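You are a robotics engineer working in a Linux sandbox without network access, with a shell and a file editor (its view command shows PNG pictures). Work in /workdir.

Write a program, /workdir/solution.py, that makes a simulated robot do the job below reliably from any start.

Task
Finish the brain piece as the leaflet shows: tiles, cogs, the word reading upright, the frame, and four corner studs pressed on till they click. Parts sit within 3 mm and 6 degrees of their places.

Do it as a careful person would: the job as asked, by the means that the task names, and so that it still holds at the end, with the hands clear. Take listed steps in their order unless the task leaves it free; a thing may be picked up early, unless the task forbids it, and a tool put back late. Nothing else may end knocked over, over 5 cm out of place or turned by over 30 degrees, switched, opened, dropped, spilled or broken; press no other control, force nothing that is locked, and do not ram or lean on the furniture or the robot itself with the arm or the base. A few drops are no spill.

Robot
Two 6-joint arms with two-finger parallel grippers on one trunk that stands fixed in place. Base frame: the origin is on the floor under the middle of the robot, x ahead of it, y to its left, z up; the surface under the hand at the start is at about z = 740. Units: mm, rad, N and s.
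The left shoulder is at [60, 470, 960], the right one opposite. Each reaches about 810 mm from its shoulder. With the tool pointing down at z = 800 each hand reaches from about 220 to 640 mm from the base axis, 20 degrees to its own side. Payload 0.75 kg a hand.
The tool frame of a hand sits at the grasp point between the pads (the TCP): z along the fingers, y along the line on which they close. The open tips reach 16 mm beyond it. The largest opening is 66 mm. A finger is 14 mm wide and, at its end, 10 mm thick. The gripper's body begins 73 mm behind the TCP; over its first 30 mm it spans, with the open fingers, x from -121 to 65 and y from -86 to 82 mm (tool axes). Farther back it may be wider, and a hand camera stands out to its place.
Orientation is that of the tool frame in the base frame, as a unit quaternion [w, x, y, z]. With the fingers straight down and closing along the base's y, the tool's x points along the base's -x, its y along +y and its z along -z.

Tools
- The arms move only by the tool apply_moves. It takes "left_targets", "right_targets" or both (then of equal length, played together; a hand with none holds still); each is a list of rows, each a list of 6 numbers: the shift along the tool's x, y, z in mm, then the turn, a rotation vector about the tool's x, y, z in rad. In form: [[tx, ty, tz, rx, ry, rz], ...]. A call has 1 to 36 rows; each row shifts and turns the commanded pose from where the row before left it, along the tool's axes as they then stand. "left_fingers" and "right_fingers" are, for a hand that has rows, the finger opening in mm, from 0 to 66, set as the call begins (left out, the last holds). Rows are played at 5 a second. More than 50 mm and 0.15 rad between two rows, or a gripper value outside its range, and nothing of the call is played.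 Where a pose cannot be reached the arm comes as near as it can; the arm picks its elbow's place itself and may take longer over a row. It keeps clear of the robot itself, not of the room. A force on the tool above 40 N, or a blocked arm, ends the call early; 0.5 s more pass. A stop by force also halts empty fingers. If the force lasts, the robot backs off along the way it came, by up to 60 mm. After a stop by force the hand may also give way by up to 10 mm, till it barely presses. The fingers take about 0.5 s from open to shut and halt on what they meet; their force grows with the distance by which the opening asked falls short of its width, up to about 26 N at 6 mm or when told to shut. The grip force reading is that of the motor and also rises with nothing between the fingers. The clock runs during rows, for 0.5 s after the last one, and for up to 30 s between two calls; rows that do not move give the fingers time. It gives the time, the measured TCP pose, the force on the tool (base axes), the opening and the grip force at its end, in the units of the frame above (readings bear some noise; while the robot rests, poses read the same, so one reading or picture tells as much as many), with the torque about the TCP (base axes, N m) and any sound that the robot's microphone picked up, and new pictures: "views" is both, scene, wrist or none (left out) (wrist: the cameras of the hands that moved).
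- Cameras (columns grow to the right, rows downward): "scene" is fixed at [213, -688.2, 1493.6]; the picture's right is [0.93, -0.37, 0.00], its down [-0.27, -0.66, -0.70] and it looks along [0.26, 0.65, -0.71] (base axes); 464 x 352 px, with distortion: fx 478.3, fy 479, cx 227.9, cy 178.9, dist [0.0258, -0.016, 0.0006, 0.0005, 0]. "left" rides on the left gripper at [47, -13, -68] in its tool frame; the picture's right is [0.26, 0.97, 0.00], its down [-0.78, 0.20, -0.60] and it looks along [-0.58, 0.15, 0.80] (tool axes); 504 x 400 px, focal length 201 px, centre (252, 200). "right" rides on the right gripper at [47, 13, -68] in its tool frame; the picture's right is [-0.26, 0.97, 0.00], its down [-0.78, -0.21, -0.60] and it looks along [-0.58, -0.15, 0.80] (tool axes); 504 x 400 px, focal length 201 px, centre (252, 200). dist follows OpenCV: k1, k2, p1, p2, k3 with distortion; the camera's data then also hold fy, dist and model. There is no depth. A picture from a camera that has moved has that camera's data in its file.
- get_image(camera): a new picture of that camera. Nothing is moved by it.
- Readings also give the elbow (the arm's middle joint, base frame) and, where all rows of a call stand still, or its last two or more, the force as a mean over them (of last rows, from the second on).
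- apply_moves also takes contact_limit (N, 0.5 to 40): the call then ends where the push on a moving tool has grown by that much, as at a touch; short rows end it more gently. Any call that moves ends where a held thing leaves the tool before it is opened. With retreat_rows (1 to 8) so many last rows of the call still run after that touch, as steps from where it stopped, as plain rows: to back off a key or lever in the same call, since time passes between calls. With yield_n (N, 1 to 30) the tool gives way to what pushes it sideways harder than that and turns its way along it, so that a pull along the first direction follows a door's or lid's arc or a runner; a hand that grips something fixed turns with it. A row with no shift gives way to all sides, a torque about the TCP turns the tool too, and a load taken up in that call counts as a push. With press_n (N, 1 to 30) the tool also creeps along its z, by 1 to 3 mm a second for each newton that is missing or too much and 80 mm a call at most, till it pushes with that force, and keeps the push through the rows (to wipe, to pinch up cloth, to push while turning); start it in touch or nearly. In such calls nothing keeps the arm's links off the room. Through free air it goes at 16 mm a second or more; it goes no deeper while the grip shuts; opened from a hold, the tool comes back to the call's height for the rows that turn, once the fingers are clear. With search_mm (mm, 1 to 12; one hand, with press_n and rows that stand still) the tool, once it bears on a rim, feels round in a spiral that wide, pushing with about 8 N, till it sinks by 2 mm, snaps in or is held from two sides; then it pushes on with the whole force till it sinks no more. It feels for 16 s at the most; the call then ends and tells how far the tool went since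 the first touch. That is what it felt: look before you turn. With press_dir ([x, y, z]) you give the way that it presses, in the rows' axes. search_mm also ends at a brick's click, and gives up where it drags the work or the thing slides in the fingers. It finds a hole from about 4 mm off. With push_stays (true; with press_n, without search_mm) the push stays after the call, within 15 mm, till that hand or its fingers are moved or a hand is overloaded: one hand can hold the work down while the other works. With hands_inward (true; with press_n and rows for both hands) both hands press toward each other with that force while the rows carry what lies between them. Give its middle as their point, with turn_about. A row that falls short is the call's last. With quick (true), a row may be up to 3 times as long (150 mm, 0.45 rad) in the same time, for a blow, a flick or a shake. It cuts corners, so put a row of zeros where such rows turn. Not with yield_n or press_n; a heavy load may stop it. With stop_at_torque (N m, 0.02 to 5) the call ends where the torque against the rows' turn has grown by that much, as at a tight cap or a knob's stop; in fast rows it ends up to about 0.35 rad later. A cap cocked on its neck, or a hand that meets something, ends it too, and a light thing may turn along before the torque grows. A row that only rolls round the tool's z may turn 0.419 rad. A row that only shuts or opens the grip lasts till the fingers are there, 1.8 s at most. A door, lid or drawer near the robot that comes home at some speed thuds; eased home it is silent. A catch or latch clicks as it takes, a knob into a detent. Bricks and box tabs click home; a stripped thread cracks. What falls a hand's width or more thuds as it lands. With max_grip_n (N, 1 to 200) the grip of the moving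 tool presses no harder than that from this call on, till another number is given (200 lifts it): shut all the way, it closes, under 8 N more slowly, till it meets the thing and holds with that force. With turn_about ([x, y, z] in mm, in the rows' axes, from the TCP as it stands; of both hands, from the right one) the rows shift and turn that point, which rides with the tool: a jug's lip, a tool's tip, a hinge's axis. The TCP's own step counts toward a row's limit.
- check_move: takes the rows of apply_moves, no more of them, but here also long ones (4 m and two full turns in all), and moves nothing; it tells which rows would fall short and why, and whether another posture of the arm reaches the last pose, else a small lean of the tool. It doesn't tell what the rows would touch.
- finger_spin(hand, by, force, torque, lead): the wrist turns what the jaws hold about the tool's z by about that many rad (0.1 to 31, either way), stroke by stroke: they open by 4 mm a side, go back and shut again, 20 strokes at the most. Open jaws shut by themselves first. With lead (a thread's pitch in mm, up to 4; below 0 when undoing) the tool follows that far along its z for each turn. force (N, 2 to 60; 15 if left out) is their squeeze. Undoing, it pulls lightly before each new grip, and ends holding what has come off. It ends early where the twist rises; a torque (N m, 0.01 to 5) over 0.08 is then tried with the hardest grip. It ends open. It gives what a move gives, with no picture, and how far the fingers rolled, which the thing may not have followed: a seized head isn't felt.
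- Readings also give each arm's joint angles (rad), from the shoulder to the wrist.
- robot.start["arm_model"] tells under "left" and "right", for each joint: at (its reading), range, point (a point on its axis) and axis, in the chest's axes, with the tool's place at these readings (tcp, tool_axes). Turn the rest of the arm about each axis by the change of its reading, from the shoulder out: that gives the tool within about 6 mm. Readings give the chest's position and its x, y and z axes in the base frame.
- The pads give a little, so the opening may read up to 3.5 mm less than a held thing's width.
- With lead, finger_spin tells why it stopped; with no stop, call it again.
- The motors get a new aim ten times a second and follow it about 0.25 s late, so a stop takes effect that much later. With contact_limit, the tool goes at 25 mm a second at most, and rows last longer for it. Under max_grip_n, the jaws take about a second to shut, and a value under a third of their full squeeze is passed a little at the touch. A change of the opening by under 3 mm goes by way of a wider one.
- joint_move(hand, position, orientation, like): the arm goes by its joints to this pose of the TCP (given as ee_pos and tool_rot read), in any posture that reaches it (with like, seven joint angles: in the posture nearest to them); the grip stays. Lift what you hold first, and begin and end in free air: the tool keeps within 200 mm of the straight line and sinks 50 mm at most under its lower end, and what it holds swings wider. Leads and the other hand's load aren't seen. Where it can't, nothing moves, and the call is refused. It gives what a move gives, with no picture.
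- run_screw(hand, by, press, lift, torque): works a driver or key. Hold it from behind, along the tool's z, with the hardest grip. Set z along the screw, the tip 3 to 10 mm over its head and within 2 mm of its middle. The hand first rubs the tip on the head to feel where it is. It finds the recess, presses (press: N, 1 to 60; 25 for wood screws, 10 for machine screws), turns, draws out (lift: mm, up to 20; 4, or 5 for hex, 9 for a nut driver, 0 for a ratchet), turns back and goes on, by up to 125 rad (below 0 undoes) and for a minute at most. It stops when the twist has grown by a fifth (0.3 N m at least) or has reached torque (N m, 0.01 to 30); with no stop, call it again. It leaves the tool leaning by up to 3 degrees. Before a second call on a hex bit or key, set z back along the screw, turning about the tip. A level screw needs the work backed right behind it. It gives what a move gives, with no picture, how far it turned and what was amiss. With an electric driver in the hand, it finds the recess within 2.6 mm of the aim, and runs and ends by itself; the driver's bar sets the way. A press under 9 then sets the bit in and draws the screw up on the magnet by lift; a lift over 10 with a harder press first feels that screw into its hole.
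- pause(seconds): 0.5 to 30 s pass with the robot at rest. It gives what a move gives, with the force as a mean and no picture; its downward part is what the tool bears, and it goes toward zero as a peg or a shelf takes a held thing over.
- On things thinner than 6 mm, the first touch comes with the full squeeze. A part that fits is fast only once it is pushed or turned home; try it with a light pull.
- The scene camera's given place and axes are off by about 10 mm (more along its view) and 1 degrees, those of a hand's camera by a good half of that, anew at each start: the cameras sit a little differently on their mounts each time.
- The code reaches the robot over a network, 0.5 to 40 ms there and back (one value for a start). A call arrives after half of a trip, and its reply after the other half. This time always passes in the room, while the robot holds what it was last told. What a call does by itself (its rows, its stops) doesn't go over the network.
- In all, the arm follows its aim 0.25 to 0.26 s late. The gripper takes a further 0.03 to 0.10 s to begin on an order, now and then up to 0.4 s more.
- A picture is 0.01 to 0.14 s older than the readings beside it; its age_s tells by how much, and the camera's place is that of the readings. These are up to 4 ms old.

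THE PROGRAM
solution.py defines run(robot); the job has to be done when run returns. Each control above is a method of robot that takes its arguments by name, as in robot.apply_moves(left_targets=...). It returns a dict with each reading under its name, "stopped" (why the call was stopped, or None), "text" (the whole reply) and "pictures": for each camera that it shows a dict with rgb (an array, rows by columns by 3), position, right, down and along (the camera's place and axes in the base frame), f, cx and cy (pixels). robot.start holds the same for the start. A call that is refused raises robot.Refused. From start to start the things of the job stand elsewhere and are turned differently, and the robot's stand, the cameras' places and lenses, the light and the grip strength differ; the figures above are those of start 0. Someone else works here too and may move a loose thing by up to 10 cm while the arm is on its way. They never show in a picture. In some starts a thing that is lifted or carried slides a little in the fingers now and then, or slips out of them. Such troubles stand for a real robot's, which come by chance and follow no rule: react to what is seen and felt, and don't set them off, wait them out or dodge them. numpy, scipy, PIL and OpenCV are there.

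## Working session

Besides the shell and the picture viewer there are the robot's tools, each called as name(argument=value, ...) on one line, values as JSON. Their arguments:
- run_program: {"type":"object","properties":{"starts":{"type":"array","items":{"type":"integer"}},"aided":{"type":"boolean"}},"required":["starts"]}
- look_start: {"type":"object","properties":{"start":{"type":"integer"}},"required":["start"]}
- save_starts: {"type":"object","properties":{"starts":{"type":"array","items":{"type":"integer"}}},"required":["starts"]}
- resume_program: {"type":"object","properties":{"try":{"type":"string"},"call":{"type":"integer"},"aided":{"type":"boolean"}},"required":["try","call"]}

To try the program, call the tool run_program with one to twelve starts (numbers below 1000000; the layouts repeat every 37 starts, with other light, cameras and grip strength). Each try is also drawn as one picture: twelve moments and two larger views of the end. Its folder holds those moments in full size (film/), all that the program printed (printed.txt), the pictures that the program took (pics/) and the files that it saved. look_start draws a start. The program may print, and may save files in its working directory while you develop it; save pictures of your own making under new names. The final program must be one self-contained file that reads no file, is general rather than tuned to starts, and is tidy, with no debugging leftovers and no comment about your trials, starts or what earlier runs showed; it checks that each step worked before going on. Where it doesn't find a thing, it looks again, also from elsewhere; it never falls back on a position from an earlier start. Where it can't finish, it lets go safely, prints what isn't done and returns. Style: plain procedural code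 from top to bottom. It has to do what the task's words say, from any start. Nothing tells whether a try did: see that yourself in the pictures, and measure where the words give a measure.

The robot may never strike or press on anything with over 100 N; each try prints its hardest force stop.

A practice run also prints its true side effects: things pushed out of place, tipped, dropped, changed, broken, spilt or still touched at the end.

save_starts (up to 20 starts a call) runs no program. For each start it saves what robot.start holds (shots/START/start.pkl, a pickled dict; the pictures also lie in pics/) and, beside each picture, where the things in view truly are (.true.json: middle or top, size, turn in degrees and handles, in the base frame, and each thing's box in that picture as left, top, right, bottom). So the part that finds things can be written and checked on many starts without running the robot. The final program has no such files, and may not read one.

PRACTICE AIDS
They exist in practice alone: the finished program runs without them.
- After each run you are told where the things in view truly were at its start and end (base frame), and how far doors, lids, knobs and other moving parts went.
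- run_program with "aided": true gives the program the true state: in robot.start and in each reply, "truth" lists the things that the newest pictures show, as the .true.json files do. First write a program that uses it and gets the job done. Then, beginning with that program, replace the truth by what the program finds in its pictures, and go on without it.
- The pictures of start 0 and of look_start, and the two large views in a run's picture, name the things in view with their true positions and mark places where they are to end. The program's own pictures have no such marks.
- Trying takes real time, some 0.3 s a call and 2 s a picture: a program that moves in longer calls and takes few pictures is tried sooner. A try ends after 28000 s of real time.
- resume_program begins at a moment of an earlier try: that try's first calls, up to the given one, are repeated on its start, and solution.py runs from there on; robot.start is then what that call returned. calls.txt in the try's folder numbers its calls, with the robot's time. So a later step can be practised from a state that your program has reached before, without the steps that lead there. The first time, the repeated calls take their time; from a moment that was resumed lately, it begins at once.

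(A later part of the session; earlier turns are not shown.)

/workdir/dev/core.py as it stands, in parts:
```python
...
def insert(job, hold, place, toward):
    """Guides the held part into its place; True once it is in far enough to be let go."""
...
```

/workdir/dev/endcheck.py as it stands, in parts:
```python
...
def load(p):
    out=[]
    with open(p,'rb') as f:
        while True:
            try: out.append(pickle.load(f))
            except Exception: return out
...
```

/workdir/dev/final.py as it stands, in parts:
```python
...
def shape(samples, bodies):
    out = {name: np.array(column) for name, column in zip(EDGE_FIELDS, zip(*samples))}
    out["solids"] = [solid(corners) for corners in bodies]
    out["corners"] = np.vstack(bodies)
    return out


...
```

```bash
cd /workdir && sed -n 192,245p runs/040_start1047/notes.txt | cut -c1-200; echo ...; sed -n 318,350p runs/040_start1047/notes.txt | cut -c1-200
```

```text
171|299|425     lower 9.7 push -0.4 [0.48 1.14] 0.26 [ 0.89  2.13  1.72 -0.05 -0.36 -0.01] tilt 0.2
172|300|426     lower 6.6 push 0.7 [0.84 0.32] 0.25 [ 0.7   2.79 -0.57 -0.1   0.24 -0.04] tilt 0.3
173|301|427     lower 3.7 push -0.9 [-1.   -0.35] -0.17 [ 0.37  1.84  1.7  -0.11 -0.37 -0.07] tilt 0.9
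174|302|428     lower 3.3 push 1.0 [-0.83 -0.35] -0.05 [ 0.16  3.05  1.34 -0.07 -0.26  0.  ] tilt 0.7
175|302|429     lower 1.4 push 0.2 [-0.82 -0.97] -0.07 [-0.28  2.57  1.15  0.11 -0.33  0.04] tilt 0.7
176|303|430     lower 1.2 push -0.5 [-1.63  0.03] 0.05 [ 0.22  2.09  0.91  0.05 -0.27  0.01] tilt 0.9
177|304|431     lower 1.0 push 0.8 [-1.55  0.08] 0.05 [-0.18  2.91  0.1   0.07 -0.09 -0.  ] tilt 0.9
178|305|432     lower 1.1 push 1.1 [-2.33  0.06] -0.08 [ 0.05  3.15  1.71  0.05 -0.35 -0.  ] tilt 1.2
179|305|432     lower -3.1 push -2.3 [-0.64  0.56] 0.05 [-0.27  0.98  1.32 -0.08 -0.32 -0.06] tilt 0.5
180|306|433     lower 2.2 push -1.8 [-1.57  0.83] 0.09 [ 0.06  1.24  0.86  0.09 -0.28  0.01] tilt 0.5
181|307|434     lower 0.8 push -2.0 [-1.76  0.58] 0.05 [-0.24  1.1   1.28  0.1  -0.39  0.08] tilt 0.7
182|308|435     lower -0.5 push -1.7 [-0.87  0.78] 0.06 [ 0.18  1.31  0.56 -0.06  0.22 -0.03] tilt 0.5
184|310|438   closed w 58.8 of 60.0 [-0.15 -0.33 -1.13] 33.0
185|311|441   held 0.93 n 137 w 58.8 l 0.80 [-0.07  0.04  0.14] [0.46 0.08 0.06]
185|311|441   travel left 0 [400.    24.21 806.02]
186|313|445 STOPPED stopped in row 6 (left hand): the force on the tool passed its limit at 40 N (the readings are from after the stop); the commanded pose is now the measured one
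186|313|445 ASTRAY left [-281.64   74.92  -72.29  -54.88  378.18 1678.98]
186|313|445   held 0.96 n 137 w 58.8 l 0.79 [-0.05 -0.   -0.04] [-0.03  0.08  0.05]
186|313|445   panel 0.93 n 189 whole 0.88 [0.86 0.17 0.9 ] [0.06 0.2  0.13] [451.59  46.03]
187|314|446   travel left 0 [401.12  24.17 806.07]
188|315|449 STOPPED stopped in row 3 (left hand): the force on the tool passed its limit at 40 N (the readings are from after the stop); the commanded pose is now the measured one
188|315|449 ASTRAY left [-267.7    95.08 -132.37  -43.32  374.8  1559.21]
188|315|449   held 0.93 n 137 w 58.8 l 0.80 [0.01 0.01 0.02] [ 0.02 -0.05 -0.06]
188|315|449   panel 0.94 n 192 whole 0.85 [-0.81 -0.7   0.26] [ 0.    0.27 -0.22] [450.56  46.06]
189|316|450   travel left 0 [400.    24.44 806.01]
190|322|457   held 0.91 n 137 w 58.8 l 0.79 [ 0.3  -1.4  -0.17] [-0.8  -0.08  1.68]
190|322|457   panel 0.91 n 317 whole 0.84 [ 0.27 -0.07  0.  ] [ 0.04 -0.02  0.04] [450.85  46.02]
190|322|457     lower 28.7 push 0.5 [-0.26  0.44] -0.09 [-0.07  2.72  0.92  0.05 -0.3   0.05] tilt 1.4
191|323|458     lower 25.0 push 1.1 [0.01 0.45] 0.03 [ 0.71  3.06  0.88  0.1  -0.35  0.04] tilt 1.4
192|324|459     lower 21.0 push -2.6 [-0.3   0.36] 0.09 [ 0.33  1.09  1.14 -0.06 -0.31  0.03] tilt 1.5
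193|324|460     lower 17.8 push -1.0 [ 0.66 -0.08] 0.10 [ 0.02  1.91 -0.99 -0.11  0.23  0.06] tilt 1.3
194|325|461     lower 16.2 push 1.3 [ 1.03 -0.23] 0.08 [ 0.3   3.15  0.28 -0.06 -0.33  0.04] tilt 1.2
195|326|462     lower 11.8 push -1.0 [ 0.44 -0.51] 0.10 [-0.06  1.96 -0.84 -0.07  0.03  0.03] tilt 1.2
196|327|463     lower 8.9 push 0.4 [-0.6  -0.34] 0.11 [-0.74  2.7   0.29 -0.09 -0.35 -0.02] tilt 1.3
197|327|464     lower 5.5 push -1.8 [-1.22 -0.22] -0.19 [-0.36  1.51  1.37 -0.07 -0.33  0.06] tilt 1.5
198|328|465     lower 4.7 push -0.4 [-0.54 -0.67] -0.04 [-0.21  2.27  0.64  0.1  -0.28  0.07] tilt 1.5
199|329|466     lower 2.9 push 0.4 [-0.31 -0.08] -0.06 [ 0.07  2.72 -0.49  0.08  0.13  0.06] tilt 1.5
200|330|467     lower 2.1 push 0.2 [-0.66  0.02] 0.37 [-1.09  2.64  1.55  0.02 -0.35 -0.  ] tilt 1.6
201|330|468     lower -1.5 push 0.4 [-0.59  0.35] 0.28 [-0.52  2.73 -0.38 -0.08  0.29 -0.03] tilt 1.4
202|331|471   held 0.88 n 90 w 58.8 l 0.79 [-0.26 -0.26 -0.1 ] [-0.12  0.08 -0.02]
202|331|472   close 0.93 n 209 [ 0.11 -0.01  0.01]
202|331|472   left -0.5 tilt 1.8 [ 0.62  0.25 -0.92]
204|334|475   travel left 0 [436.66  40.28 860.82]
205|336|478 STOPPED stopped in row 7 (left hand): the force on the tool passed its limit at 40 N (the readings are from after the stop); the commanded pose is now the measured one
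205|336|478 ASTRAY left [  18.49 -257.42  383.    106.89 -370.01  723.1 ]
206|338|480 STOPPED stopped in row 3 (left hand): the force on the tool passed its limit at 40 N (the readings are from after the stop); the commanded pose is now the measured one
206|338|480 ASTRAY left [-119.44 -213.15  324.45   90.5  -317.31  485.2 ]
206|338|481   panel 0.74 n 797 whole 0.72 [-0.42  0.24 -0.37] [-0.05 -0.    0.17] [450.39  46.42]
206|338|481   check 0.94 n 216 l 0.88 True lift 0.2 [ 0.75 -0.4  -0.52 -1.18 -0.96 -0.38] [0.94 0.94 0.94 0.94 0.94]
206|338|483 STEP 5 teal bar
207|340|486   travel left 0 [572.55 252.72 921.31]
209|345|492   inspect teal bar True 0.83 [533.37 233.01 755.47] tilt 0 yaw 25 False
209|345|492   plan left final True gap 5 rough False tip 0 lean 0 0 reach 505 547 [491.29 134.24 779.2 ]
209|345|492   travel left 0 [496.63 215.98 819.67]
...
271|430|592     lower 7.0 push -1.0 [-0.08  0.12] -0.10 [-0.25  1.74  1.54 -0.03 -0.38 -0.05] tilt 0.4
272|431|593     lower 5.8 push -0.4 [ 0.23 -0.28] -0.22 [-0.16  2.1  -0.91 -0.08  0.35 -0.03] tilt 0.5
273|431|594     lower 5.8 push -0.2 [-0.38 -1.05] -0.22 [ 0.04  2.19  1.74  0.13 -0.36  0.04] tilt 0.3
274|432|595     lower 5.0 push 0.8 [-1.35 -0.79] 0.01 [ 0.62  2.84  1.61 -0.11 -0.37  0.08] tilt 0.2
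275|433|597     lower 4.8 push 1.3 [-1.62 -0.63] 0.02 [-0.3   3.13 -0.45 -0.15  0.32  0.08] tilt 0.2
276|434|598     lower 4.8 push 4.2 [-1.8  -0.53] 0.02 [ 0.14  4.9   0.47 -0.06  0.18  0.07] tilt 0.2
277|435|600   held 0.85 n 114 w 22.9 l 0.50 [0.01 0.03 0.02] [ 0.03 -0.   -0.01]
277|435|600   close 0.97 n 69 [ 0.13 -0.75 -0.18]
277|435|600   left 24.6 tilt 0.2 [-1.08  0.66 24.51]
277|435|600     feel 0.8 0.012 [ 0.29 -2.7  -1.32  0.45  5.34  2.05]
278|436|602 STOPPED stopped in row 5 (left hand): the force on the tool passed its limit at 40 N (the readings are from after the stop); the commanded pose is now the measured one
278|436|602     lower 4.4 push -3.0 [-0.78  0.13] 0.30 [ 0.03  0.5  -1.29 -0.07  0.25  0.04] tilt 0.5
279|437|603     lower 6.6 push -2.4 [-2.36 -0.03] 0.22 [-0.11  0.85  1.13 -0.01 -0.37 -0.05] tilt 0.3
280|438|604     lower 4.1 push -2.4 [-0.39 -0.61] -0.06 [-0.49  0.88  1.17  0.07 -0.12  0.01] tilt 0.6
281|439|605     lower 3.9 push -2.2 [-0.36 -0.24] -0.06 [-0.01  1.   -0.45 -0.04  0.24  0.02] tilt 0.5
282|439|606     lower 3.9 push -0.4 [-0.36 -0.24] -0.06 [ 0.03  2.09  0.47 -0.06 -0.26 -0.02] tilt 0.5
282|439|606   STALLED
283|440|608   held 0.85 n 114 w 22.9 l 0.50 [ 0.01 -0.33  0.02] [-0.12 -0.04 -0.3 ]
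283|440|608   close 0.99 n 66 [-0.02  0.43  0.39]
283|440|608   left 25.2 tilt 0.8 [-0.55  0.5  24.11]
283|440|608     feel -0.8 0.016 [-1.64 14.37 -1.21  0.72  4.22  1.99]
284|443|613     lower -12.6 push -4.6 [4.44 0.82] 0.29 [-0.04 -0.44  0.96 -0.01 -0.11  0.04] tilt 1.8
285|444|616   held 0.80 n 108 w 22.9 l 0.50 [ 0.08 -0.13  0.34] [-0.06 -0.3   0.11]
285|444|616   close 0.74 n 121 [-2.35  2.71 -0.71]
285|444|616   left 8.3 tilt 1.2 [ 0.61 -0.65  7.71]
285|444|616     lower 8.3 push -4.2 [0.82 0.23] 0.35 [ 0.48 -0.19  0.92 -0.08 -0.13 -0.03] tilt 1.2
286|445|618     lower 8.4 push -3.9 [0.93 0.2 ] 0.54 [ 0.14 -0.06 -1.01  0.2   0.36 -0.16] tilt 1.5
287|446|619     lower 9.0 push -0.4 [0.91 0.27] 0.44 [ 0.    2.07  0.24 -0.11 -0.16 -0.09] tilt 1.3
288|447|620     lower 9.8 push -0.6 [-0.45 -0.52] 0.47 [ 0.28  1.99 -1.1  -0.07  0.29 -0.08] tilt 1.2
289|447|622     lower 9.3 push 0.9 [-0.63 -0.54] 0.47 [ 1.19  2.88  2.05 -0.08 -0.48 -0.09] tilt 1.1
289|447|622   STALLED
290|448|624   held 0.83 n 100 w 22.9 l 0.50 [-0.07  0.14  0.01] [ 0.02 -0.01 -0.  ]
290|448|624   close 0.92 n 110 [-0.31  0.24  0.19]
```

```bash
cd /workdir && cat dev/stops.py; cat dev/wrap.py; grep -n -B8 -A8 "STOPPED" runs/040_start1061/notes.txt | cut -c1-180;  grep -n -B8 -A8 "STOPPED" runs/040_start1097/notes.txt | cut -c1-180
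```

```text
import pickle, sys, glob, numpy as np
sys.path.insert(0,'dev')
from core import *
np.set_printoptions(suppress=True,precision=1,linewidth=220)
def load(p):
    out=[]
    with open(p,'rb') as f:
        while True:
            try: out.append(pickle.load(f))
            except Exception: return out
for d in sorted(sum([glob.glob('runs/%s_start*'%a) for a in sys.argv[1:]],[])):
    L=load(d+'/log.pkl')
    for i,(n,a,r) in enumerate(L):
        if r.get('stopped') and 'force' in r['stopped']:
            h='left' if 'left_targets' in a else 'right'
            p=L[i-1][2]; t0,t1=read_pose(p,h),read_pose(r,h)
            rows=np.array(a[h+'_targets']); k=int(r['stopped'].split('row ')[1].split()[0])
            print(d[5:],i+1,h[0],'from',t0[:3,3],'reach %.0f'%wrist_reach(h,t0),'at',t1[:3,3],'reach %.0f'%wrist_reach(h,t1),'F',np.array(r[h+'_force']),'row',k,'/',len(rows),'step %.0f %.2f'%(np.linalg.norm(rows[k-1,:3]),np.linalg.norm(rows[k-1,3:])),'J',backward(h,t1)/DEG, r.get('heard'))


# ======== dev wrapper
import pickle, time, os
ONLY = range(13)
CALLS = [0, 0.0, time.time()]
class Logged:
    def __init__(s, robot):
        s.r = robot; s.start = robot.start; s.Refused = robot.Refused; s.f = open('log.pkl', 'wb')
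    def __getattr__(s, name):
        def call(**a):
            r = getattr(s.r, name)(**a); CALLS[0] += 1; CALLS[1] = r.get('time', CALLS[1])
            pickle.dump((name, a, {k: v for k, v in r.items() if k != 'pictures'}), s.f); s.f.flush()
            return r
        return call
np.set_printoptions(suppress=True, linewidth=200, precision=2)
def note(*a):
    with open('notes.txt', 'a') as f: print('%d|%.0f|%.0f' % (CALLS[0], CALLS[1], time.time() - CALLS[2]), *a, file=f)
def snap(job, tag, view, items, others=()):
    name = lambda m: m.get('name', 'panel')
    with open('snaps.pkl', 'ab') as f:
        pickle.dump(dict(call=CALLS[0], tag=tag, view={k: v for k, v in view.items() if k != 'rgb'}, items=[(p, name(m)) for p, m in items], others=[(p, name(m)) for p, m in others],
                         errors={h: job[h]['errors'] for h in HANDS}, balance=job[view['hand']]['balance'], softness=job[view['hand']]['softness'], panel=job['panel']), f)
def checkpoint(job, number):
    pickle.dump({k: v for k, v in job.items() if k not in ('robot', 'reply')}, open('job%d.pkl' % number, 'wb'))
def keep(name, obj):
    pickle.dump(obj, open(name, 'wb'))
418-347|541|734     lower 8.1 push 0.2 [0.5 0.5] 0.22 [ 0.43  2.27  0.99 -0.03 -0.36 -0.01] tilt 1.5
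419-348|542|735     lower 5.7 push 0.9 [0.9  0.59] 0.22 [ 0.4   2.6   0.21 -0.   -0.37 -0.01] tilt 1.6
420-349|543|736     lower 4.5 push 1.1 [0.2  0.49] 0.22 [ 0.74  2.71  0.46  0.03 -0.25  0.06] tilt 1.5
421-350|544|738     lower 3.5 push 1.6 [0.24 0.23] 0.06 [ 0.22  2.94  0.49  0.02 -0.15  0.15] tilt 1.4
422-351|544|739     lower 1.4 push 2.0 [0.6  0.03] 0.22 [ 0.27  3.14 -0.9  -0.03 -0.13  0.09] tilt 1.5
423-352|545|742   held 0.81 n 99 w 23.0 l 0.50 [ 0.18 -1.48  0.21] [-0.59 -0.22 -1.17]
424-352|545|742   close 0.86 n 103 [-0.08 -0.07 -0.08]
425-352|545|742   left 0.6 tilt 0.5 [0.12 0.16 0.32]
426:354|547|745 STOPPED stopped in row 1 (right hand): the force on the tool passed its limit at 40 N (the readings are from after the stop); the commanded pose is now the measured
427-355|549|746   travel right 0 [354.    -2.93 931.11]
428-357|554|752   panel 0.87 n 533 whole 0.75 [1.01 0.32 0.06] [ 0.1  -0.22  0.33] [454.78 -47.89]
429-357|554|752   check 0.88 n 211 l 0.50 True lift -0.1 [ 0.07  0.28 -0.09  0.01  0.01  0.04] [0.88 0.88 0.88 0.88 0.88]
430-357|554|752 STEP 8 red bar
431-357|554|752   travel right 0 [ 544.79 -327.57  920.  ]
432-359|560|759   inspect red bar True 0.87 [ 530.72 -374.67  754.67] tilt 1 yaw 80 False
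433-359|560|759   plan right final True gap 5 rough False tip 0 lean 15 15 reach 449 573 [ 542.65 -108.9   780.98]
434-359|560|759   travel right 0 [ 519.54 -434.57  820.45]
624-505|806|1128   close 0.95 n 48 [-0.01  0.2   0.32]
625-505|806|1128   left 7.2 tilt 2.2 [-0.88 -0.05  3.64]
626-505|806|1128     feel 0.5 0.026 [-0.74 -2.14 -4.67 -1.45  3.26  1.06]
627-506|809|1135     lower 3.0 push 0.2 [-0.45 -0.6 ] -0.18 [ 0.15  1.93 -0.28  0.03  0.32 -0.02] tilt 1.8
628-507|810|1137     lower 3.0 push 2.0 [-0.31 -0.6 ] -0.18 [ 0.23  2.8   0.7   0.12 -0.28  0.03] tilt 1.8
629-508|811|1140   held 0.69 n 72 w 22.9 l 0.50 [0.24 0.63 0.9 ] [-0.48 -1.14  0.03]
630-508|811|1140   close 0.83 n 76 [-0.39  0.12  1.57]
631-508|811|1140   left 0.1 tilt 0.8 [-1.58  1.14 -0.64]
632:510|812|1144 STOPPED stopped in row 1 (left hand): the force on the tool passed its limit at 40 N (the readings are from after the stop); the commanded pose is now the measured
633-511|814|1146   travel left 0 [519.56 171.57 934.5 ]
634-513|820|1152   panel 0.94 n 544 whole 0.80 [ 0.4  -1.05  0.15] [ 0.03 -0.02 -0.25] [475.34  83.83]
635-513|820|1153   check 0.90 n 295 l 0.50 True lift 1.0 [-0.24 -1.46  0.16 -3.31 -0.06  0.02] [0.87 0.9  0.9  0.9  0.9 ]
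636-513|820|1153 STEP 8 red bar
637-513|820|1153   travel left 0 [310. 400. 980.]
638-514|824|1156 ASTRAY left [-2.71 26.94 -3.71  8.84  6.59 -4.54]
639-515|825|1157   travel right 0 [ 607.04 -201.51  907.84]
640-517|831|1165   inspect red bar True 0.74 [ 698.56 -208.94  753.41] tilt 2 yaw 173 False
```

```bash
cd /workdir && (cat src/*.py; echo 'note = snap = keep = checkpoint = lambda *a: None; CALLS = [0]') > dev/core.py; python3 dev/stops.py 040 036 031 030 029 028 027 | cut -c1-250; python3 - <<'E'
import sys; sys.path.insert(0,'dev')
from core import *
from endcheck import load
np.set_printoptions(suppress=True,precision=2,linewidth=220)
L=load('runs/040_start1047/log.pkl')
for i in list(range(178,192))+list(range(202,209))+list(range(274,281)):
    n,a,r=L[i]; print(i+1,n,np.array(r['left_ee_pos']),'F',np.array(r['left_force']),'M',np.array(r['left_moment']),'J',np.array(r['left_joint angles']),r.get('heard'))
E
```

```text
027_start85 76 l from [491.7  15.2 808.2] reach 586 at [490.6  17.2 820.8] reach 584 F [-7.4  7.9  1. ] row 7 / 11 step 34 0.03 J [-42.5  58.4 -47.9 -13.5  67.8  49.7] None
027_start85 207 l from [402.4  27.3 804.7] reach 597 at [407.7  29.4 827.5] reach 595 F [-24.7  27.9  -1.3] row 6 / 15 step 8 0.12 J [-49.7  61.9 -57.2  -5.7  94.3 -43.1] None
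027_start85 208 l from [407.7  29.4 827.5] reach 595 at [402.9  21.4 842. ] reach 592 F [-22.5  28.   -1.5] row 3 / 11 step 10 0.12 J [-51.5  58.7 -54.1  -3.2  91.7 -37.5] None
027_start90 288 l from [500.   5. 774.] reach 583 at [500.2   5.1 774.1] reach 583 F [-19.6  17.5   0.6] row 5 / 12 step 3 0.02 J [ -42.2   63.1  -47.2  -16.5   58.6 -123. ] None
028_start117 454 r from [ 545.7 -101.3  783. ] reach 588 at [ 545.3 -101.5  782.5] reach 589 F [-11.8  -7.1  -0.5] row 5 / 12 step 2 0.01 J [ 34.   63.3 -51.3  10.3  72.4 -59.2] None
028_start117 470 r from [ 546.7 -101.1  778. ] reach 588 at [ 546.5 -101.   778.4] reach 589 F [-14.3 -10.9   0.2] row 5 / 12 step 5 0.03 J [ 34.   63.7 -51.2  10.2  71.5 -59.3] None
028_start117 502 r from [549.7 -97.2 778.7] reach 598 at [549.4 -96.8 779.4] reach 599 F [-24.7 -16.6   0.8] row 5 / 12 step 3 0.02 J [ 35.3  68.2 -60.9   6.4  77.9 -57.2] None
029_start126 97 r from [542.4 -40.1 808.8] reach 591 at [542.4 -38.6 827.4] reach 590 F [11.4 15.2  0.2] row 8 / 11 step 6 0.00 J [ 49.3  61.9 -52.7 -27.5  66.5  57.8] None
029_start127 273 l from [499.4   8.  775.6] reach 586 at [500.1   7.6 775.3] reach 587 F [ 17.3 -15.5   0.3] row 1 / 1 step 3 0.00 J [ -42.5   63.9  -49.6  -14.5   61.5 -124.6] None
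029_start127 285 l from [504.4   4.3 828.7] reach 592 at [485.3  64.1 892.4] reach 594 F [-18.   17.9  -3.5] row 13 / 22 step 9 0.12 J [-45.9  54.5 -55.5   6.5  88.6 -60.5] None
029_start127 286 l from [485.3  64.1 892.4] reach 594 at [481.4  53.5 915.4] reach 592 F [-8.7  9.2 -0.2] row 4 / 12 step 10 0.11 J [-47.4  51.6 -54.    8.2  86.7 -54. ] None
030_start145 216 l from [379.  -82.3 780.6] reach 587 at [378.9 -82.1 780.5] reach 588 F [ 1.2 -2.4  0.2] row 1 / 1 step 1 0.01 J [-68.2  65.6 -50.7  30.5  64.6 101.7] None
031_start147 291 l from [333.9 -93.8 812.6] reach 597 at [333.4 -95.6 821.2] reach 597 F [-10.3  28.2  -1.1] row 3 / 22 step 1 0.00 J [-70.6  64.7 -59.3  21.2  76.7 -72.6] None
031_start148 1126 r from [553.8 -86.7 782.4] reach 588 at [553.6 -86.8 782.8] reach 589 F [-23.6 -16.7   0.8] row 5 / 12 step 2 0.01 J [ 35.9  63.4 -51.3   6.6  67.6 -58.5] None
031_start148 1409 r from [559.8 -94.  811.8] reach 599 at [557.4 -96.4 833.7] reach 596 F [-2.7 -1.9  2.4] row 7 / 11 step 37 0.04 J [ 31.1  62.6 -58.2  18.6  78.3 -63.2] None
036_start159 76 l from [491.3  15.  804.3] reach 586 at [491.2  16.8 816.1] reach 587 F [-20.2  20.   -1.9] row 6 / 11 step 0 0.00 J [-42.5  59.7 -49.6 -13.2  68.8  49.5] None
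036_start159 78 l from [487.6  19.9 814.8] reach 587 at [489.2  19.9 820.2] reach 586 F [-22.  21.   0.] row 6 / 11 step 1 0.01 J [-42.4  59.  -49.1 -13.2  69.7  49.7] None
036_start159 182 l from [593.9 116.4 815.7] reach 597 at [574.5 157.6 835.1] reach 597 F [ 4.6 -4.5 -0.1] row 16 / 27 step 6 0.12 J [-33.8  62.2 -59.5   7.8  85.  -65.9] None
036_start159 183 l from [574.5 157.6 835.1] reach 597 at [576.2 147.  849.6] reach 596 F [-5.6  4.3  1.3] row 3 / 14 step 8 0.11 J [-34.8  60.1 -57.9   8.6  82.5 -59.4] None
036_start159 445 r from [543.3  -8.  781.7] reach 593 at [542.4  -9.1 786.9] reach 594 F [-30.  -21.7   3.3] row 3 / 6 step 11 0.01 J [ 36.5  67.7 -55.5  29.   59.2 -64.2] None
036_start159 467 r from [539.4 -12.6 779.1] reach 596 at [540.5 -10.8 786.1] reach 598 F [-9.2 -7.   3. ] row 5 / 12 step 3 0.01 J [ 37.3  69.2 -59.7  24.5  62.9 -58.8] None
036_start159 476 r from [540.3 -11.1 780.4] reach 595 at [540.2 -10.5 800.8] reach 592 F [-22.4 -18.    4.2] row 3 / 7 step 7 0.00 J [ 37.5  65.3 -54.4  24.8  60.  -60.5] None
040_start1047 186 l from [592.9 115.8 798.1] reach 597 at [578.8 110.6 824.9] reach 594 F [-30.5  19.8   0.3] row 6 / 28 step 13 0.12 J [ -33.    61.6  -55.7   -5.8   72.6 -147.8] None
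040_start1047 188 l from [577.3 112.2 825.8] reach 595 at [564.  108.3 817.7] reach 591 F [-10.9   6.9   1.3] row 3 / 23 step 12 0.12 J [ -33.7   60.7  -52.8   -6.5   73.  -141. ] None
040_start1047 205 l from [403.4  25.9 803.8] reach 598 at [409.   29.9 826.5] reach 597 F [-23.6  27.1  -1. ] row 7 / 15 step 7 0.12 J [-50.2  62.7 -58.6  -4.   95.1 -40.1] None
040_start1047 206 l from [409.   29.9 826.5] reach 597 at [405.1  22.9 833.6] reach 593 F [-21.5  29.3  -0.6] row 3 / 11 step 10 0.11 J [-51.6  60.  -54.9  -2.1  91.8 -36. ] None
040_start1047 278 l from [397.1 -43.1 804.3] reach 597 at [396.3 -43.  804.7] reach 597 F [-15.1  26.4  -1.2] row 5 / 12 step 2 0.01 J [-60.3  65.3 -59.4  11.2  79.6 -63.4] None
040_start1061 354 r from [ 363.5 -107.9  779.8] reach 451 at [ 362.9 -107.1  780. ] reach 451 F [6.3 7.5 0.9] row 1 / 2 step 0 0.00 J [ 47.6  35.1   5.1   8.8  43.9 -47.1] None
040_start1097 510 l from [412.5 162.9 780.2] reach 426 at [413.3 164.9 781. ] reach 426 F [-1.2  1.8  0.4] row 1 / 2 step 0 0.00 J [-46.9  32.5  12.1  24.6  36.5 -60.7] None
179 apply_moves [594.  114.  764.6] F [13.1 -7.8  1.6] M [ 0.23  0.23 -0.07] J [0.57 1.2  0.   0.56 0.07 1.16 2.72] None
180 apply_moves [594.7 113.3 769.9] F [ 3.9 -2.6  2.1] M [ 0.07  0.28 -0.03] J [0.57 1.2  0.   0.54 0.07 1.18 2.72] None
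181 apply_moves [594.9 113.4 768.4] F [11.6 -6.9  1.9] M [0.13 0.38 0.03] J [0.57 1.2  0.   0.55 0.07 1.16 2.72] None
182 apply_moves [594.1 113.7 767.2] F [-1.5  0.6  2.2] M [-0.07 -0.22  0.  ] J [0.57 1.2  0.   0.55 0.07 1.16 2.72] None
183 apply_moves [593.3 114.5 767. ] F [-8.6  6.3 -0.5] M [-0.14 -0.14  0.03] J [0.57 1.2  0.   0.55 0.07 1.17 2.72] None
184 apply_moves [593.8 114.3 766.6] F [ 7.  -4.7 -0.2] M [-0.21 -0.28  0.05] J [0.56 1.2  0.   0.55 0.08 1.17 2.72] None
185 apply_moves [592.9 115.8 798.1] F [-7.1  3.7 -7.6] M [-0.25 -0.27  0.  ] J [0.56 1.15 0.   0.54 0.07 1.23 2.73] None
186 apply_moves [578.8 110.6 824.9] F [-30.5  19.8   0.3] M [-0.26 -0.22 -0.01] J [0.58 1.07 0.   0.6  0.1  1.26 2.58] None
187 joint_move [577.3 112.2 825.8] F [-1.6 -0.4  1.2] M [-0.18 -0.24  0.02] J [0.57 1.08 0.   0.59 0.1  1.29 2.58] None
188 apply_moves [564.  108.3 817.7] F [-10.9   6.9   1.3] M [ 0.12  0.31 -0.03] J [0.59 1.06 0.   0.65 0.11 1.27 2.46] None
189 joint_move [561.2 110.6 818.8] F [-23.2  15.5  -0.3] M [-0.22 -0.19 -0.03] J [0.59 1.06 0.   0.64 0.11 1.3  2.46] None
190 apply_moves [403.9  25.1 802.4] F [-5.8  6.9  4. ] M [0.2  0.24 0.01] J [0.86 1.15 0.   0.52 0.15 1.65 0.9 ] None
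191 apply_moves [403.7  25.3 798.7] F [-9.5  9.2  4.4] M [0.2  0.31 0.01] J [0.86 1.16 0.   0.52 0.15 1.65 0.9 ] None
192 apply_moves [403.9  25.2 794.7] F [ 7.2 -9.2  2.4] M [ 0.27  0.16 -0.03] J [0.86 1.16 0.   0.53 0.15 1.63 0.89] None
203 apply_moves [404.3  24.5 771.6] F [-23.4  28.1   2.9] M [-0.17 -0.32  0.01] J [0.86 1.21 0.   0.52 0.15 1.6  0.89] None
204 apply_moves [403.4  25.9 803.8] F [ 1.6 -1.2 -8.4] M [-0.33 -0.17 -0.02] J [0.86 1.16 0.   0.51 0.15 1.67 0.89] None
205 apply_moves [409.   29.9 826.5] F [-23.6  27.1  -1. ] M [-0.17 -0.28  0.  ] J [0.88 1.09 0.   0.55 0.07 1.66 0.7 ] None
206 apply_moves [405.1  22.9 833.6] F [-21.5  29.3  -0.6] M [-0.23 -0.24 -0.01] J [0.9  1.05 0.   0.61 0.04 1.6  0.63] None
207 joint_move [403.2  25.9 836.1] F [-21.9  27.9  -0.3] M [-0.29 -0.22  0.01] J [0.9  1.06 0.   0.59 0.04 1.64 0.63] None
208 apply_moves [576.2 253.6 927.3] F [-24.1   9.   -3.4] M [0.14 0.   0.04] J [ 0.36  0.69  0.    0.97  0.09  1.36 -0.86] None
209 apply_moves [490.  227.3 919. ] F [ 21.3 -10.6  -1. ] M [ 0.17  0.28 -0.08] J [ 0.48  0.44  0.    1.43  0.09  1.15 -0.77] None
275 apply_moves [397.2 -42.7 804.6] F [-18.5  33.3   2.7] M [-0.21 -0.3   0.03] J [ 1.05  1.13  0.    0.55 -0.19  1.38  1.11] None
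276 apply_moves [397.2 -42.9 804.6] F [-19.   32.7   5.7] M [-0.14 -0.15  0.04] J [ 1.05  1.14  0.    0.54 -0.19  1.38  1.11] None
277 apply_moves [397.1 -43.1 804.3] F [-17.9  29.8   5.5] M [-0.17 -0.14  0.01] J [ 1.05  1.14  0.    0.54 -0.19  1.38  1.11] None
278 apply_moves [396.3 -43.  804.7] F [-15.1  26.4  -1.2] M [-0.19 -0.19  0.  ] J [ 1.05  1.14  0.    0.54 -0.2   1.39  1.11] None
279 apply_moves [397.1 -44.2 806.7] F [  7.  -11.9   2.4] M [0.33 0.17 0.02] J [ 1.05  1.14  0.    0.53 -0.2   1.38  1.11] None
280 apply_moves [396.6 -42.7 804.1] F [  7.6 -11.7   2.4] M [0.07 0.12 0.03] J [ 1.05  1.14  0.    0.54 -0.2   1.38  1.11] None
281 apply_moves [396.3 -42.8 804. ] F [-8.8 15.5  0.5] M [-0.19 -0.15 -0.02] J [ 1.05  1.14  0.    0.54 -0.2   1.38  1.11] None
```

```bash
cd /workdir && python3 - <<'E'
import sys; sys.path.insert(0,'dev')
from core import *
from endcheck import load
np.set_printoptions(suppress=True,precision=2,linewidth=220)
for d,h,rg in (('040_start1061','right',range(350,357)),('040_start1097','left',range(506,513))):
    L=load('runs/%s/log.pkl'%d)
    for i in rg:
        n,a,r=L[i]; print(i+1,n,a.get(h+'_fingers'),np.array(r[h+'_ee_pos']),'F',np.array(r[h+'_force']),'M',np.array(r[h+'_moment']),'w',r[h+'_width'],r[h+'_grasp_force'],r.get('heard'), (r.get('stopped') or '')[:30])
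E
grep -n -A14 "STEP 12" runs/040_start1043/notes.txt | cut -c1-160 | head -5; tail -14 runs/040_start1043/notes.txt | cut -c1-160; python3 dev/ends.py 040
```

```text
351 apply_moves None [ 363.4 -108.2  780. ] F [-7.9 -9.5  6.5] M [0.02 0.17 0.12] w 23.1 32.8 None 
352 apply_moves None [ 363.5 -108.   779.8] F [-8.1 -9.2  6.6] M [ 0.06 -0.05 -0.01] w 23.0 33.1 None 
353 apply_moves None [ 363.5 -107.9  779.8] F [-1.1 -1.2 -1.1] M [ 0.16 -0.17 -0.07] w 23.0 33.1 None 
354 apply_moves 29.0 [ 362.9 -107.1  780. ] F [6.3 7.5 0.9] M [-0.22  0.17  0.07] w 31.4 0.1 None stopped in row 1 (right hand):
355 apply_moves None [ 366.7 -103.5  824.9] F [ 0.4  0.7 -7.6] M [ 0.25 -0.18 -0.07] w 31.3 0.1 None 
356 apply_moves 66.0 [354.7  -5.1 937.3] F [-12.  -21.7  -4. ] M [ 0.25 -0.23  0.05] w 66.3 0.1 None 
357 apply_moves None [389.7 -86.2 934.8] F [13.7 16.9  0.6] M [-0.31  0.15 -0.01] w 66.3 0.1 None 
507 apply_moves None [412.2 163.1 780.2] F [-2.6  2.   6.5] M [0.17 0.26 0.1 ] w 22.9 32.6 None 
508 apply_moves None [412.3 163.1 780.1] F [-3.9  1.1  7.4] M [0.11 0.27 0.07] w 22.9 32.9 None 
509 apply_moves None [412.5 162.9 780.2] F [-2.2  2.3 -1.2] M [-0.26  0.07 -0.11] w 22.9 33.3 None 
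510 apply_moves 29.0 [413.3 164.9 781. ] F [-1.2  1.8  0.4] M [-0.21 -0.04  0.05] w 29.4 0.1 None stopped in row 1 (left hand): 
511 apply_moves None [418.1 159.6 827.1] F [ 3.6 -3.2 -8.2] M [-0.35 -0.1  -0.11] w 29.4 0.1 None 
512 apply_moves 66.0 [520.9 169.1 940.7] F [-24.1  15.1  -6. ] M [-0.28 -0.24  0.05] w 66.2 0.0 None 
513 apply_moves None [432.7 154.9 937.8] F [ 17.4 -14.4   1.8] M [ 0.27  0.21 -0.02] w 66.2 0.1 None 
757:616|957|1425 STEP 12 stud
758-616|957|1425   travel right 0 [ 310. -400.  980.]
759-617|966|1433 ASTRAY right [-5.43 29.17 -0.68  0.87 -2.79 -9.96]
760-618|967|1434   travel left 0 [428.62 100.03 837.3 ]
761-620|972|1441   inspect stud True 0.78 [379.47  88.69 753.98] tilt 0 yaw -0 False
640|993|1469     lower 5.7 push -0.4 [-0.09  0.03] 0.07 [-0.39  2.32  0.33 -0.01 -0.41  0.01] tilt 0.8
641|994|1470     lower 4.1 push 1.3 [-0.21 -0.  ] 0.07 [ 0.67  3.27 -0.61 -0.03 -0.35  0.  ] tilt 0.8
642|995|1472     lower 1.0 push -0.6 [-0.6 -0.3] 0.07 [-0.36  2.26  0.   -0.04 -0.37  0.  ] tilt 0.8
643|995|1473     lower -0.0 push 0.7 [-0.74 -0.31] 0.08 [ 0.17  2.96  0.41 -0.02 -0.37  0.01] tilt 0.8
644|996|1477   held 0.74 n 19 w 17.0 l 0.50 [-0.11 -0.03 -0.56] [ 0.54  0.08 -0.24]
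644|996|1477   close 0.99 n 68 [-0.19  0.08  0.61]
644|996|1477   left 2.0 tilt 0.9 [ 0.53 -0.03  2.01]
645|998|1482 HEARD snap
645|998|1482   pressed 6 [394.04  43.12 774.02] push 4.4 [ 0.02  4.95  1.16 -0.01  0.49  0.02] [ 0.    5.8   1.73 -0.    0.15  0.  ]
647|1002|1487   travel left 0 [438.59  59.22 866.91]
649|1006|1493   panel 0.87 n 300 whole 0.75 [-0.19  0.24 -0.31] [-0.19  0.15 -0.14] [457.26 -63.99]
649|1006|1493   check 0.82 n 50 l 0.50 True lift 0.5 [ 0.34 -0.86  0.45 -0.26 -1.43 -0.  ] [0.71 0.75 0.79 0.82 0.79]
649|1006|1493   travel left 0 [310. 400. 980.]
653|1017|1503 END 13 [[-2.0, -37.0, -18.0, -1.0, -2.0, -1.0], [2.0, -1.0, -3.0, 0.0, 7.0, 3.0]] [[-4.0, -49.0, -13.0, 2.0, -4.0, -4.0], [2.0, -8.0, -0.0, 5.0, 3Traceback (most recent call last):
  File "/workdir/dev/ends.py", line 4, in <module>
    run=sys.argv[1]; ends={l.split(';')[0]:[float(v) for v in l.split(';')[1].split()] for l in open('dev/end%s.txt'%run) if l.strip()}
                                                                                                ~~~~^^^^^^^^^^^^^^^^^^^^^
FileNotFoundError: [Errno 2] No such file or directory: 'dev/end040.txt'
```

View /workdir/dev/a.png

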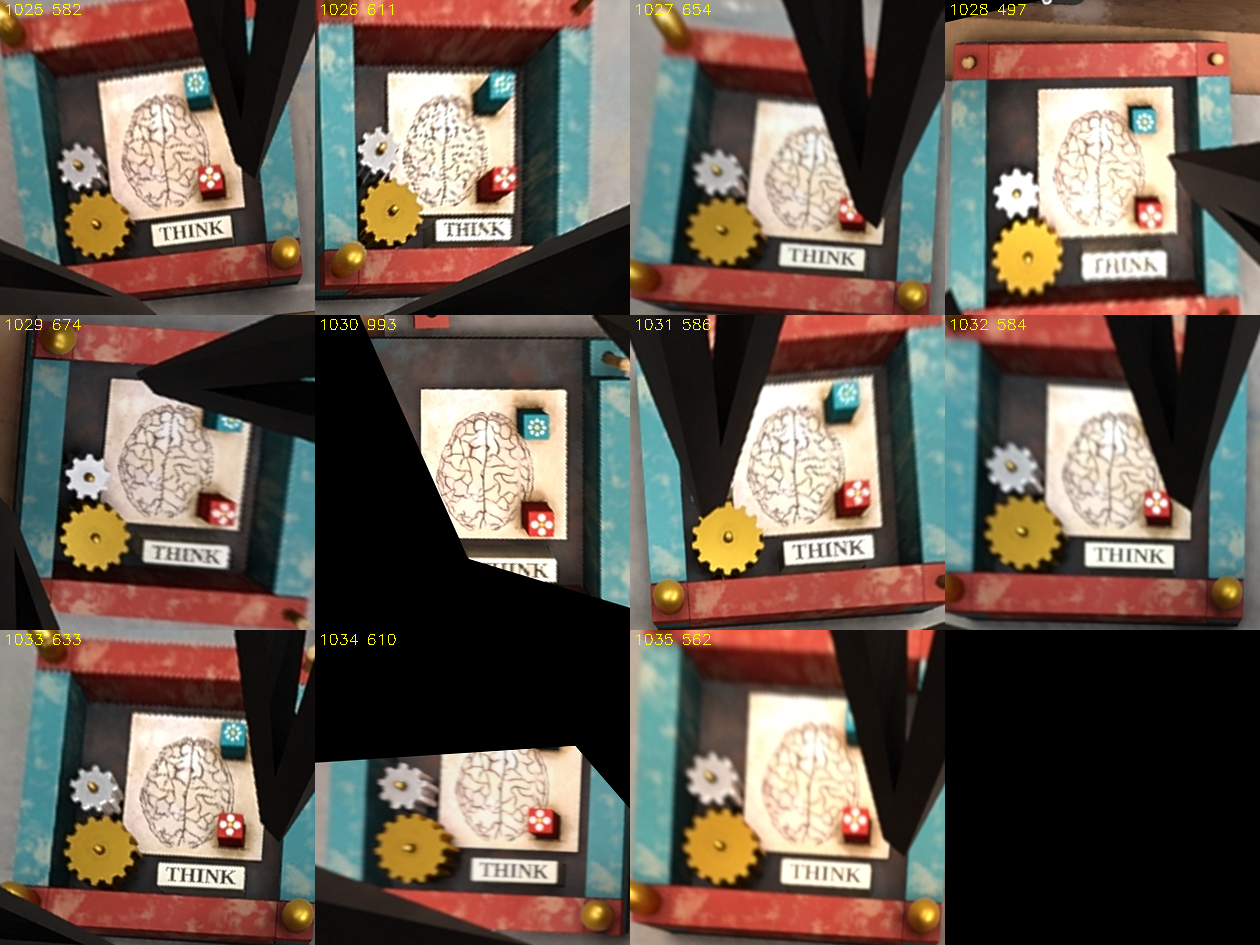

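```bash
cd /workdir && ls runs/040_start1043/film | tail -4; python3 - <<'E'
import cv2, glob, numpy as np
T=[]
for s in (1043,1050):
    im=cv2.imread('runs/040_start%d/film.png'%s); print(im.shape); T.append(im[int(im.shape[0]*0.55):])
cv2.imwrite('dev/a.png',np.vstack(T))
E
```

```text
08_651s.png
09_764s.png
10_893s.png
11_1017s.png
(1000, 1280, 3)
(1000, 1280, 3)
```

View /workdir/dev/a.png

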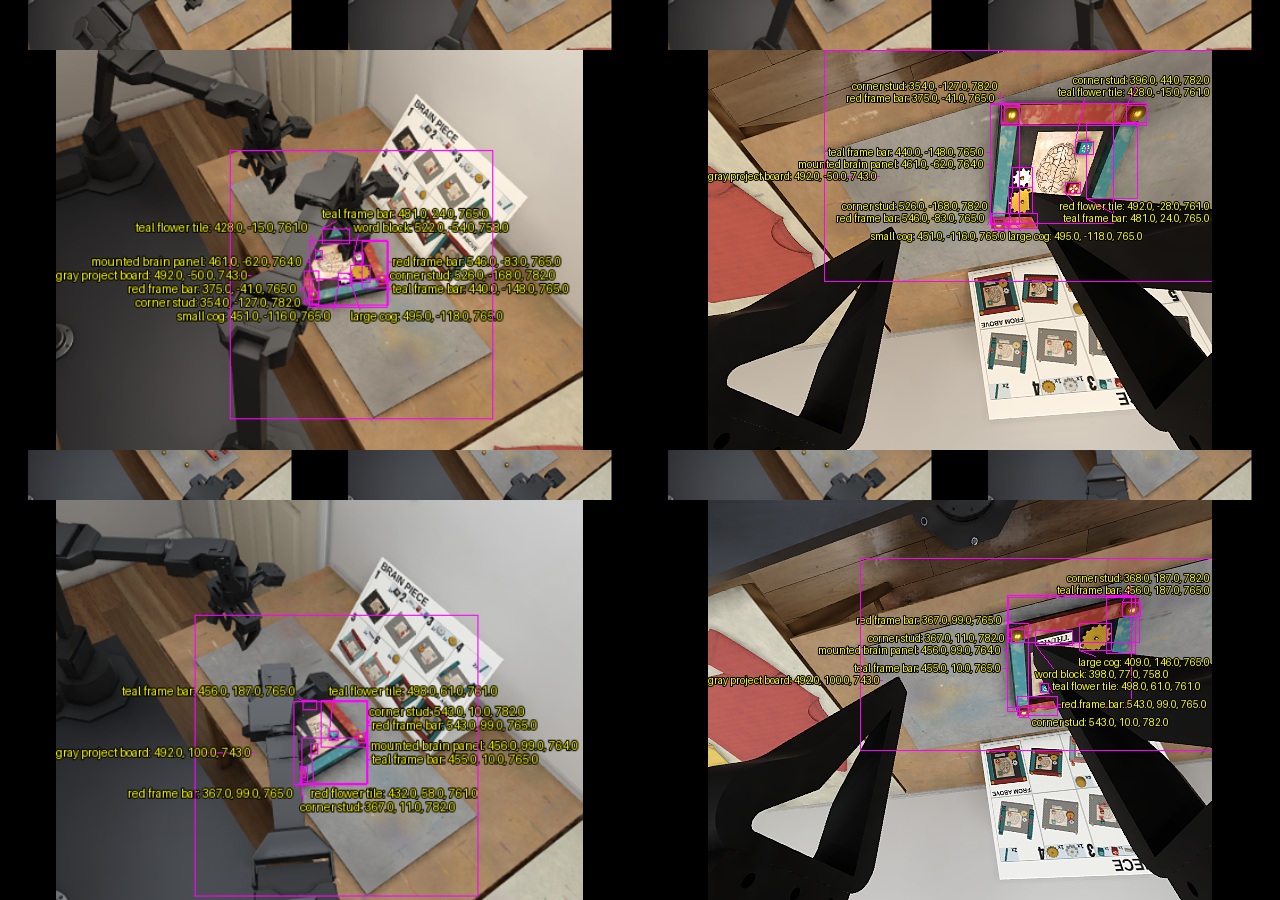

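```bash
cd /workdir && cat dev/judge.py && cat dev/ends.py && head -2 dev/end039.txt
```

```text
import sys, numpy as np
# rows: start; panel; teal tile; red tile; large cog; small cog; word; teal bar; red bar; teal bar; red bar; 4 studs  (x y z yaw each)
NAMES=['teal tile','red tile','large cog','small cog','word','teal bar','red bar','teal bar','red bar']+['stud']*4
PL={'teal tile':([(37.3,42.2)],761,90,0),'red tile':([(40.4,-24)],761,90,0),'large cog':([(-47,-47)],765,360/14,0),'small cog':([(-55,-4)],765,40,0),
    'word':([(22,-58)],758,360,0),'teal bar':([(88,0),(-88,0)],765,180,90),'red bar':([(0,88),(0,-88)],765,180,0),'stud':([(a,b) for a in(88,-88) for b in(88,-88)],782,None,0)}
for line in open(sys.argv[1]):
    if not line.strip(): continue
    s,*rest=line.split(';'); V=np.array([[float(v) for v in r.split()] for r in rest]); p=V[0]; a=np.radians(p[3]); R=np.array([[np.cos(a),np.sin(a)],[-np.sin(a),np.cos(a)]])
    worst=[0,0,0]; used=set()
    for n,v in zip(NAMES,V[1:]):
        pl,z,per,off=PL[n]; uv=R@(v[:2]-p[:2]); d=[np.hypot(*(uv-q)) for q in np.array(pl)]; used.add((n,int(np.argmin(d))))
        y=0 if per is None else abs((v[3]-p[3]-off+per/2)%per-per/2)
        worst=np.maximum(worst,[min(d),abs(v[2]-z),y])
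    print(s,'parts',len(used),'worst xy %.1f mm, z %.0f mm, turn %.1f deg'%tuple(worst),'OK' if len(used)==13 and worst[0]<3 and worst[1]<1 and worst[2]<6 else 'BAD')
import sys, glob, json, numpy as np, cv2
sys.path.insert(0,'dev')
# the panel, laid flat, from the late wrist picture that shows the word best
run=sys.argv[1]; ends={l.split(';')[0]:[float(v) for v in l.split(';')[1].split()] for l in open('dev/end%s.txt'%run) if l.strip()}
tiles=[]
for s,p in ends.items():
    fs=sorted(glob.glob('runs/%s_start%s/pics/*.json'%(run,s)))[-45:]; a=np.radians(p[3]); R=np.array([[np.cos(a),-np.sin(a)],[np.sin(a),np.cos(a)]])
    best=(-1,None)
    for f in fs:
        c=json.load(open(f)); im=cv2.imread(f[:-4]+'png')
        if 'scene' in f: continue
        u,v=np.meshgrid(np.arange(-110,110,0.7),np.arange(110,-110,-0.7)); P=np.dstack([np.dstack([u,v])@R.T+p[:2],np.full(u.shape,766.)])-c['position']
        z=P@c['along']; px=c['f']*(P@c['right'])/z+c['cx']; py=c['f']*(P@c['down'])/z+c['cy']
        flat=cv2.remap(im,px.astype('f'),py.astype('f'),cv2.INTER_CUBIC)
        m=(abs(u-22)<35)&(abs(v+58)<14); g=flat.mean(2)
        sc=(g[m]>45).mean()**3*abs(cv2.Laplacian(cv2.GaussianBlur(g,(0,0),1.2),cv2.CV_64F))[m].mean()*(g>40).mean()
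        if sc>best[0]: best=(sc,flat,f)
    t=best[1].copy(); cv2.putText(t,s+' '+best[2].split('/')[-1][:3],(3,14),0,0.5,(0,255,255),1); tiles.append(t)
while len(tiles)%4: tiles.append(tiles[0]*0)
cv2.imwrite('dev/a.png',np.vstack([np.hstack(tiles[i:i+4]) for i in range(0,len(tiles),4)]))
1025;454 -50 764 -90;497 -87 761 -180;430 -91 761 90;406 -4 765 -12;449 5 765 28;396 -73 758 -90;453 38 765 -179;365 -51 765 -90;454 -138 765 -179;542 -49 765 90;541 38 782 -65;365 37 782 -100;542 -138 782 -124;366 -139 782 -58
1026;457 -103 764 -90;500 -140 761 0;434 -143 761 90;411 -56 765 167;453 -47 765 -169;400 -124 758 -90;457 -14 765 0;369 -102 765 -90;457 -190 765 180;545 -102 765 -90;545 -191 782 25;546 -15 782 -106;370 -14 782 -118;369 -190 782 7
```

```bash
cd /workdir && cat > dev/end040.txt <<'E'
1038;457 50 764 -89;500 13 761 1;434 9 761 1;410 96 765 39;452 105 765 70;400 28 758 -89;455 138 765 -179;368 48 765 -89;458 -38 765 1;545 51 765 -89;368 137 782 0;544 139 782 0;546 -37 782 0;370 -39 782 0
1043;461 -62 764 76;428 -15 761 76;492 -28 761 -14;495 -118 765 102;451 -116 765 117;522 -54 758 77;481 24 765 -14;546 -83 765 -103;440 -148 765 166;375 -41 765 -104;396 44 782 0;354 -127 782 0;526 -168 782 0
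1047;457 53 764 -90;500 16 761 0;434 13 761 180;410 100 765 -141;453 108 765 70;399 32 758 -90;457 -35 765 0;368 53 765 -90;457 142 765 -180;545 54 765 -90;369 -34 782 0;545 -35 782 0;369 142 782 0;545 141 782 0
1050;456 99 764 -90;498 61 761 180;432 58 761 -90;409 146 765 64;0 0 0 0;398 77 758 -89;456 187 765 180;367 99 765 -90;455 10 765 0;543 99 765 -90;368 187 782 0;544 186 782 0;543 10 782 0;367 11 782 0
1051;506 1 764 -90;550 -37 761 1;484 -40 761 1;459 47 765 167;502 55 765 -10;449 -22 758 -89;505 89 765 1;418 0 765 -89;507 -87 765 1;595 2 765 -90;418 88 782 0;419 -88 782 0;595 -87 782 0;594 89 782 0
1058;407 41 764 -179;371 -3 761 -88;366 63 761 -179;453 89 765 130;462 46 765 23;384 98 758 -178;319 39 765 -89;409 -48 765 1;495 43 765 -89;405 129 765 1;493 131 782 0;317 127 782 0;321 -49 782 0;497 -45 782 0
1060;476 95 764 -178;440 50 761 92;434 116 761 92;521 143 765 130;530 100 765 61;451 151 758 -178;564 98 765 92;472 183 765 2;387 92 765 -88;478 6 765 2;391 4 782 0;561 186 782 0;385 179 782 0;567 10 782 0
1061;454 -49 764 -90;497 -86 761 -180;431 -90 761 90;407 -3 765 -65;450 6 765 -130;397 -71 758 -89;454 39 765 -180;542 -49 765 -90;454 -137 765 -180;366 -49 765 -90;543 -137 782 0;366 39 782 0;367 -137 782 0;542 39 782 0
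1067;394 -141 764 -2;433 -100 761 -91;434 -166 761 88;346 -187 765 -106;339 -144 765 77;415 -200 758 -2;306 -139 765 -92;397 -54 765 -2;482 -144 765 -92;392 -230 765 178;304 -227 782 0;309 -51 782 0;485 -56 782 0;480 -232 782 0
1071;449 -130 764 176;409 -171 761 176;410 -105 761 176;499 -87 765 -56;504 -130 765 136;431 -71 758 177;361 -124 765 -94;443 -219 765 176;537 -137 765 -94;456 -42 765 176;355 -212 782 0;367 -37 782 0;543 -49 782 0;531 -224 782 0
1097;474 84 764 -179;438 41 761 92;433 106 761 91;520 133 765 130;529 90 765 -139;452 141 758 -179;563 87 765 91;472 173 765 1;386 83 765 -88;477 -3 765 1;389 -6 782 0;560 175 782 0;384 170 782 0;564 -1 782 0
1098;462 -52 764 -89;506 -88 761 -179;439 -92 761 91;414 -6 765 -64;457 4 765 -129;405 -75 758 -89;460 36 765 -179;549 -50 765 -89;463 -140 765 -179;374 -54 765 -89;552 -137 782 0;372 34 782 0;376 -142 782 0;548 38 782 0
E
python3 dev/judge.py dev/end040.txt; python3 dev/ends.py 040; ls runs/040_start1043/pics | tail -8; python3 - <<'E'
import cv2, glob, numpy as np
a=cv2.imread('dev/a.png'); fs=sorted(glob.glob('runs/040_start1043/pics/*.png'))
T=[cv2.resize(cv2.imread(f),(315,250)) for f in fs[-4:]]
cv2.imwrite('dev/a.png',np.vstack([a,np.hstack(T)]))
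E
```

```text
1038 parts 13 worst xy 1.2 mm, z 0 mm, turn 1.0 deg OK
1043 parts 12 worst xy 2.1 mm, z 0 mm, turn 1.0 deg BAD
1047 parts 13 worst xy 1.1 mm, z 0 mm, turn 0.4 deg OK
1050 parts 13 worst xy 477.5 mm, z 765 mm, turn 10.0 deg BAD
1051 parts 13 worst xy 2.1 mm, z 0 mm, turn 1.0 deg OK
1058 parts 13 worst xy 1.3 mm, z 0 mm, turn 2.0 deg OK
1060 parts 13 worst xy 1.8 mm, z 0 mm, turn 1.0 deg OK
1061 parts 13 worst xy 1.2 mm, z 0 mm, turn 1.0 deg OK
1067 parts 13 worst xy 1.5 mm, z 0 mm, turn 1.1 deg OK
1071 parts 13 worst xy 1.8 mm, z 0 mm, turn 1.0 deg OK
1097 parts 13 worst xy 1.8 mm, z 0 mm, turn 1.0 deg OK
1098 parts 13 worst xy 1.5 mm, z 0 mm, turn 0.7 deg OK
685_left.json
685_left.png
698_left.json
698_left.png
702_left.json
702_left.png
703_left.json
703_left.png
```

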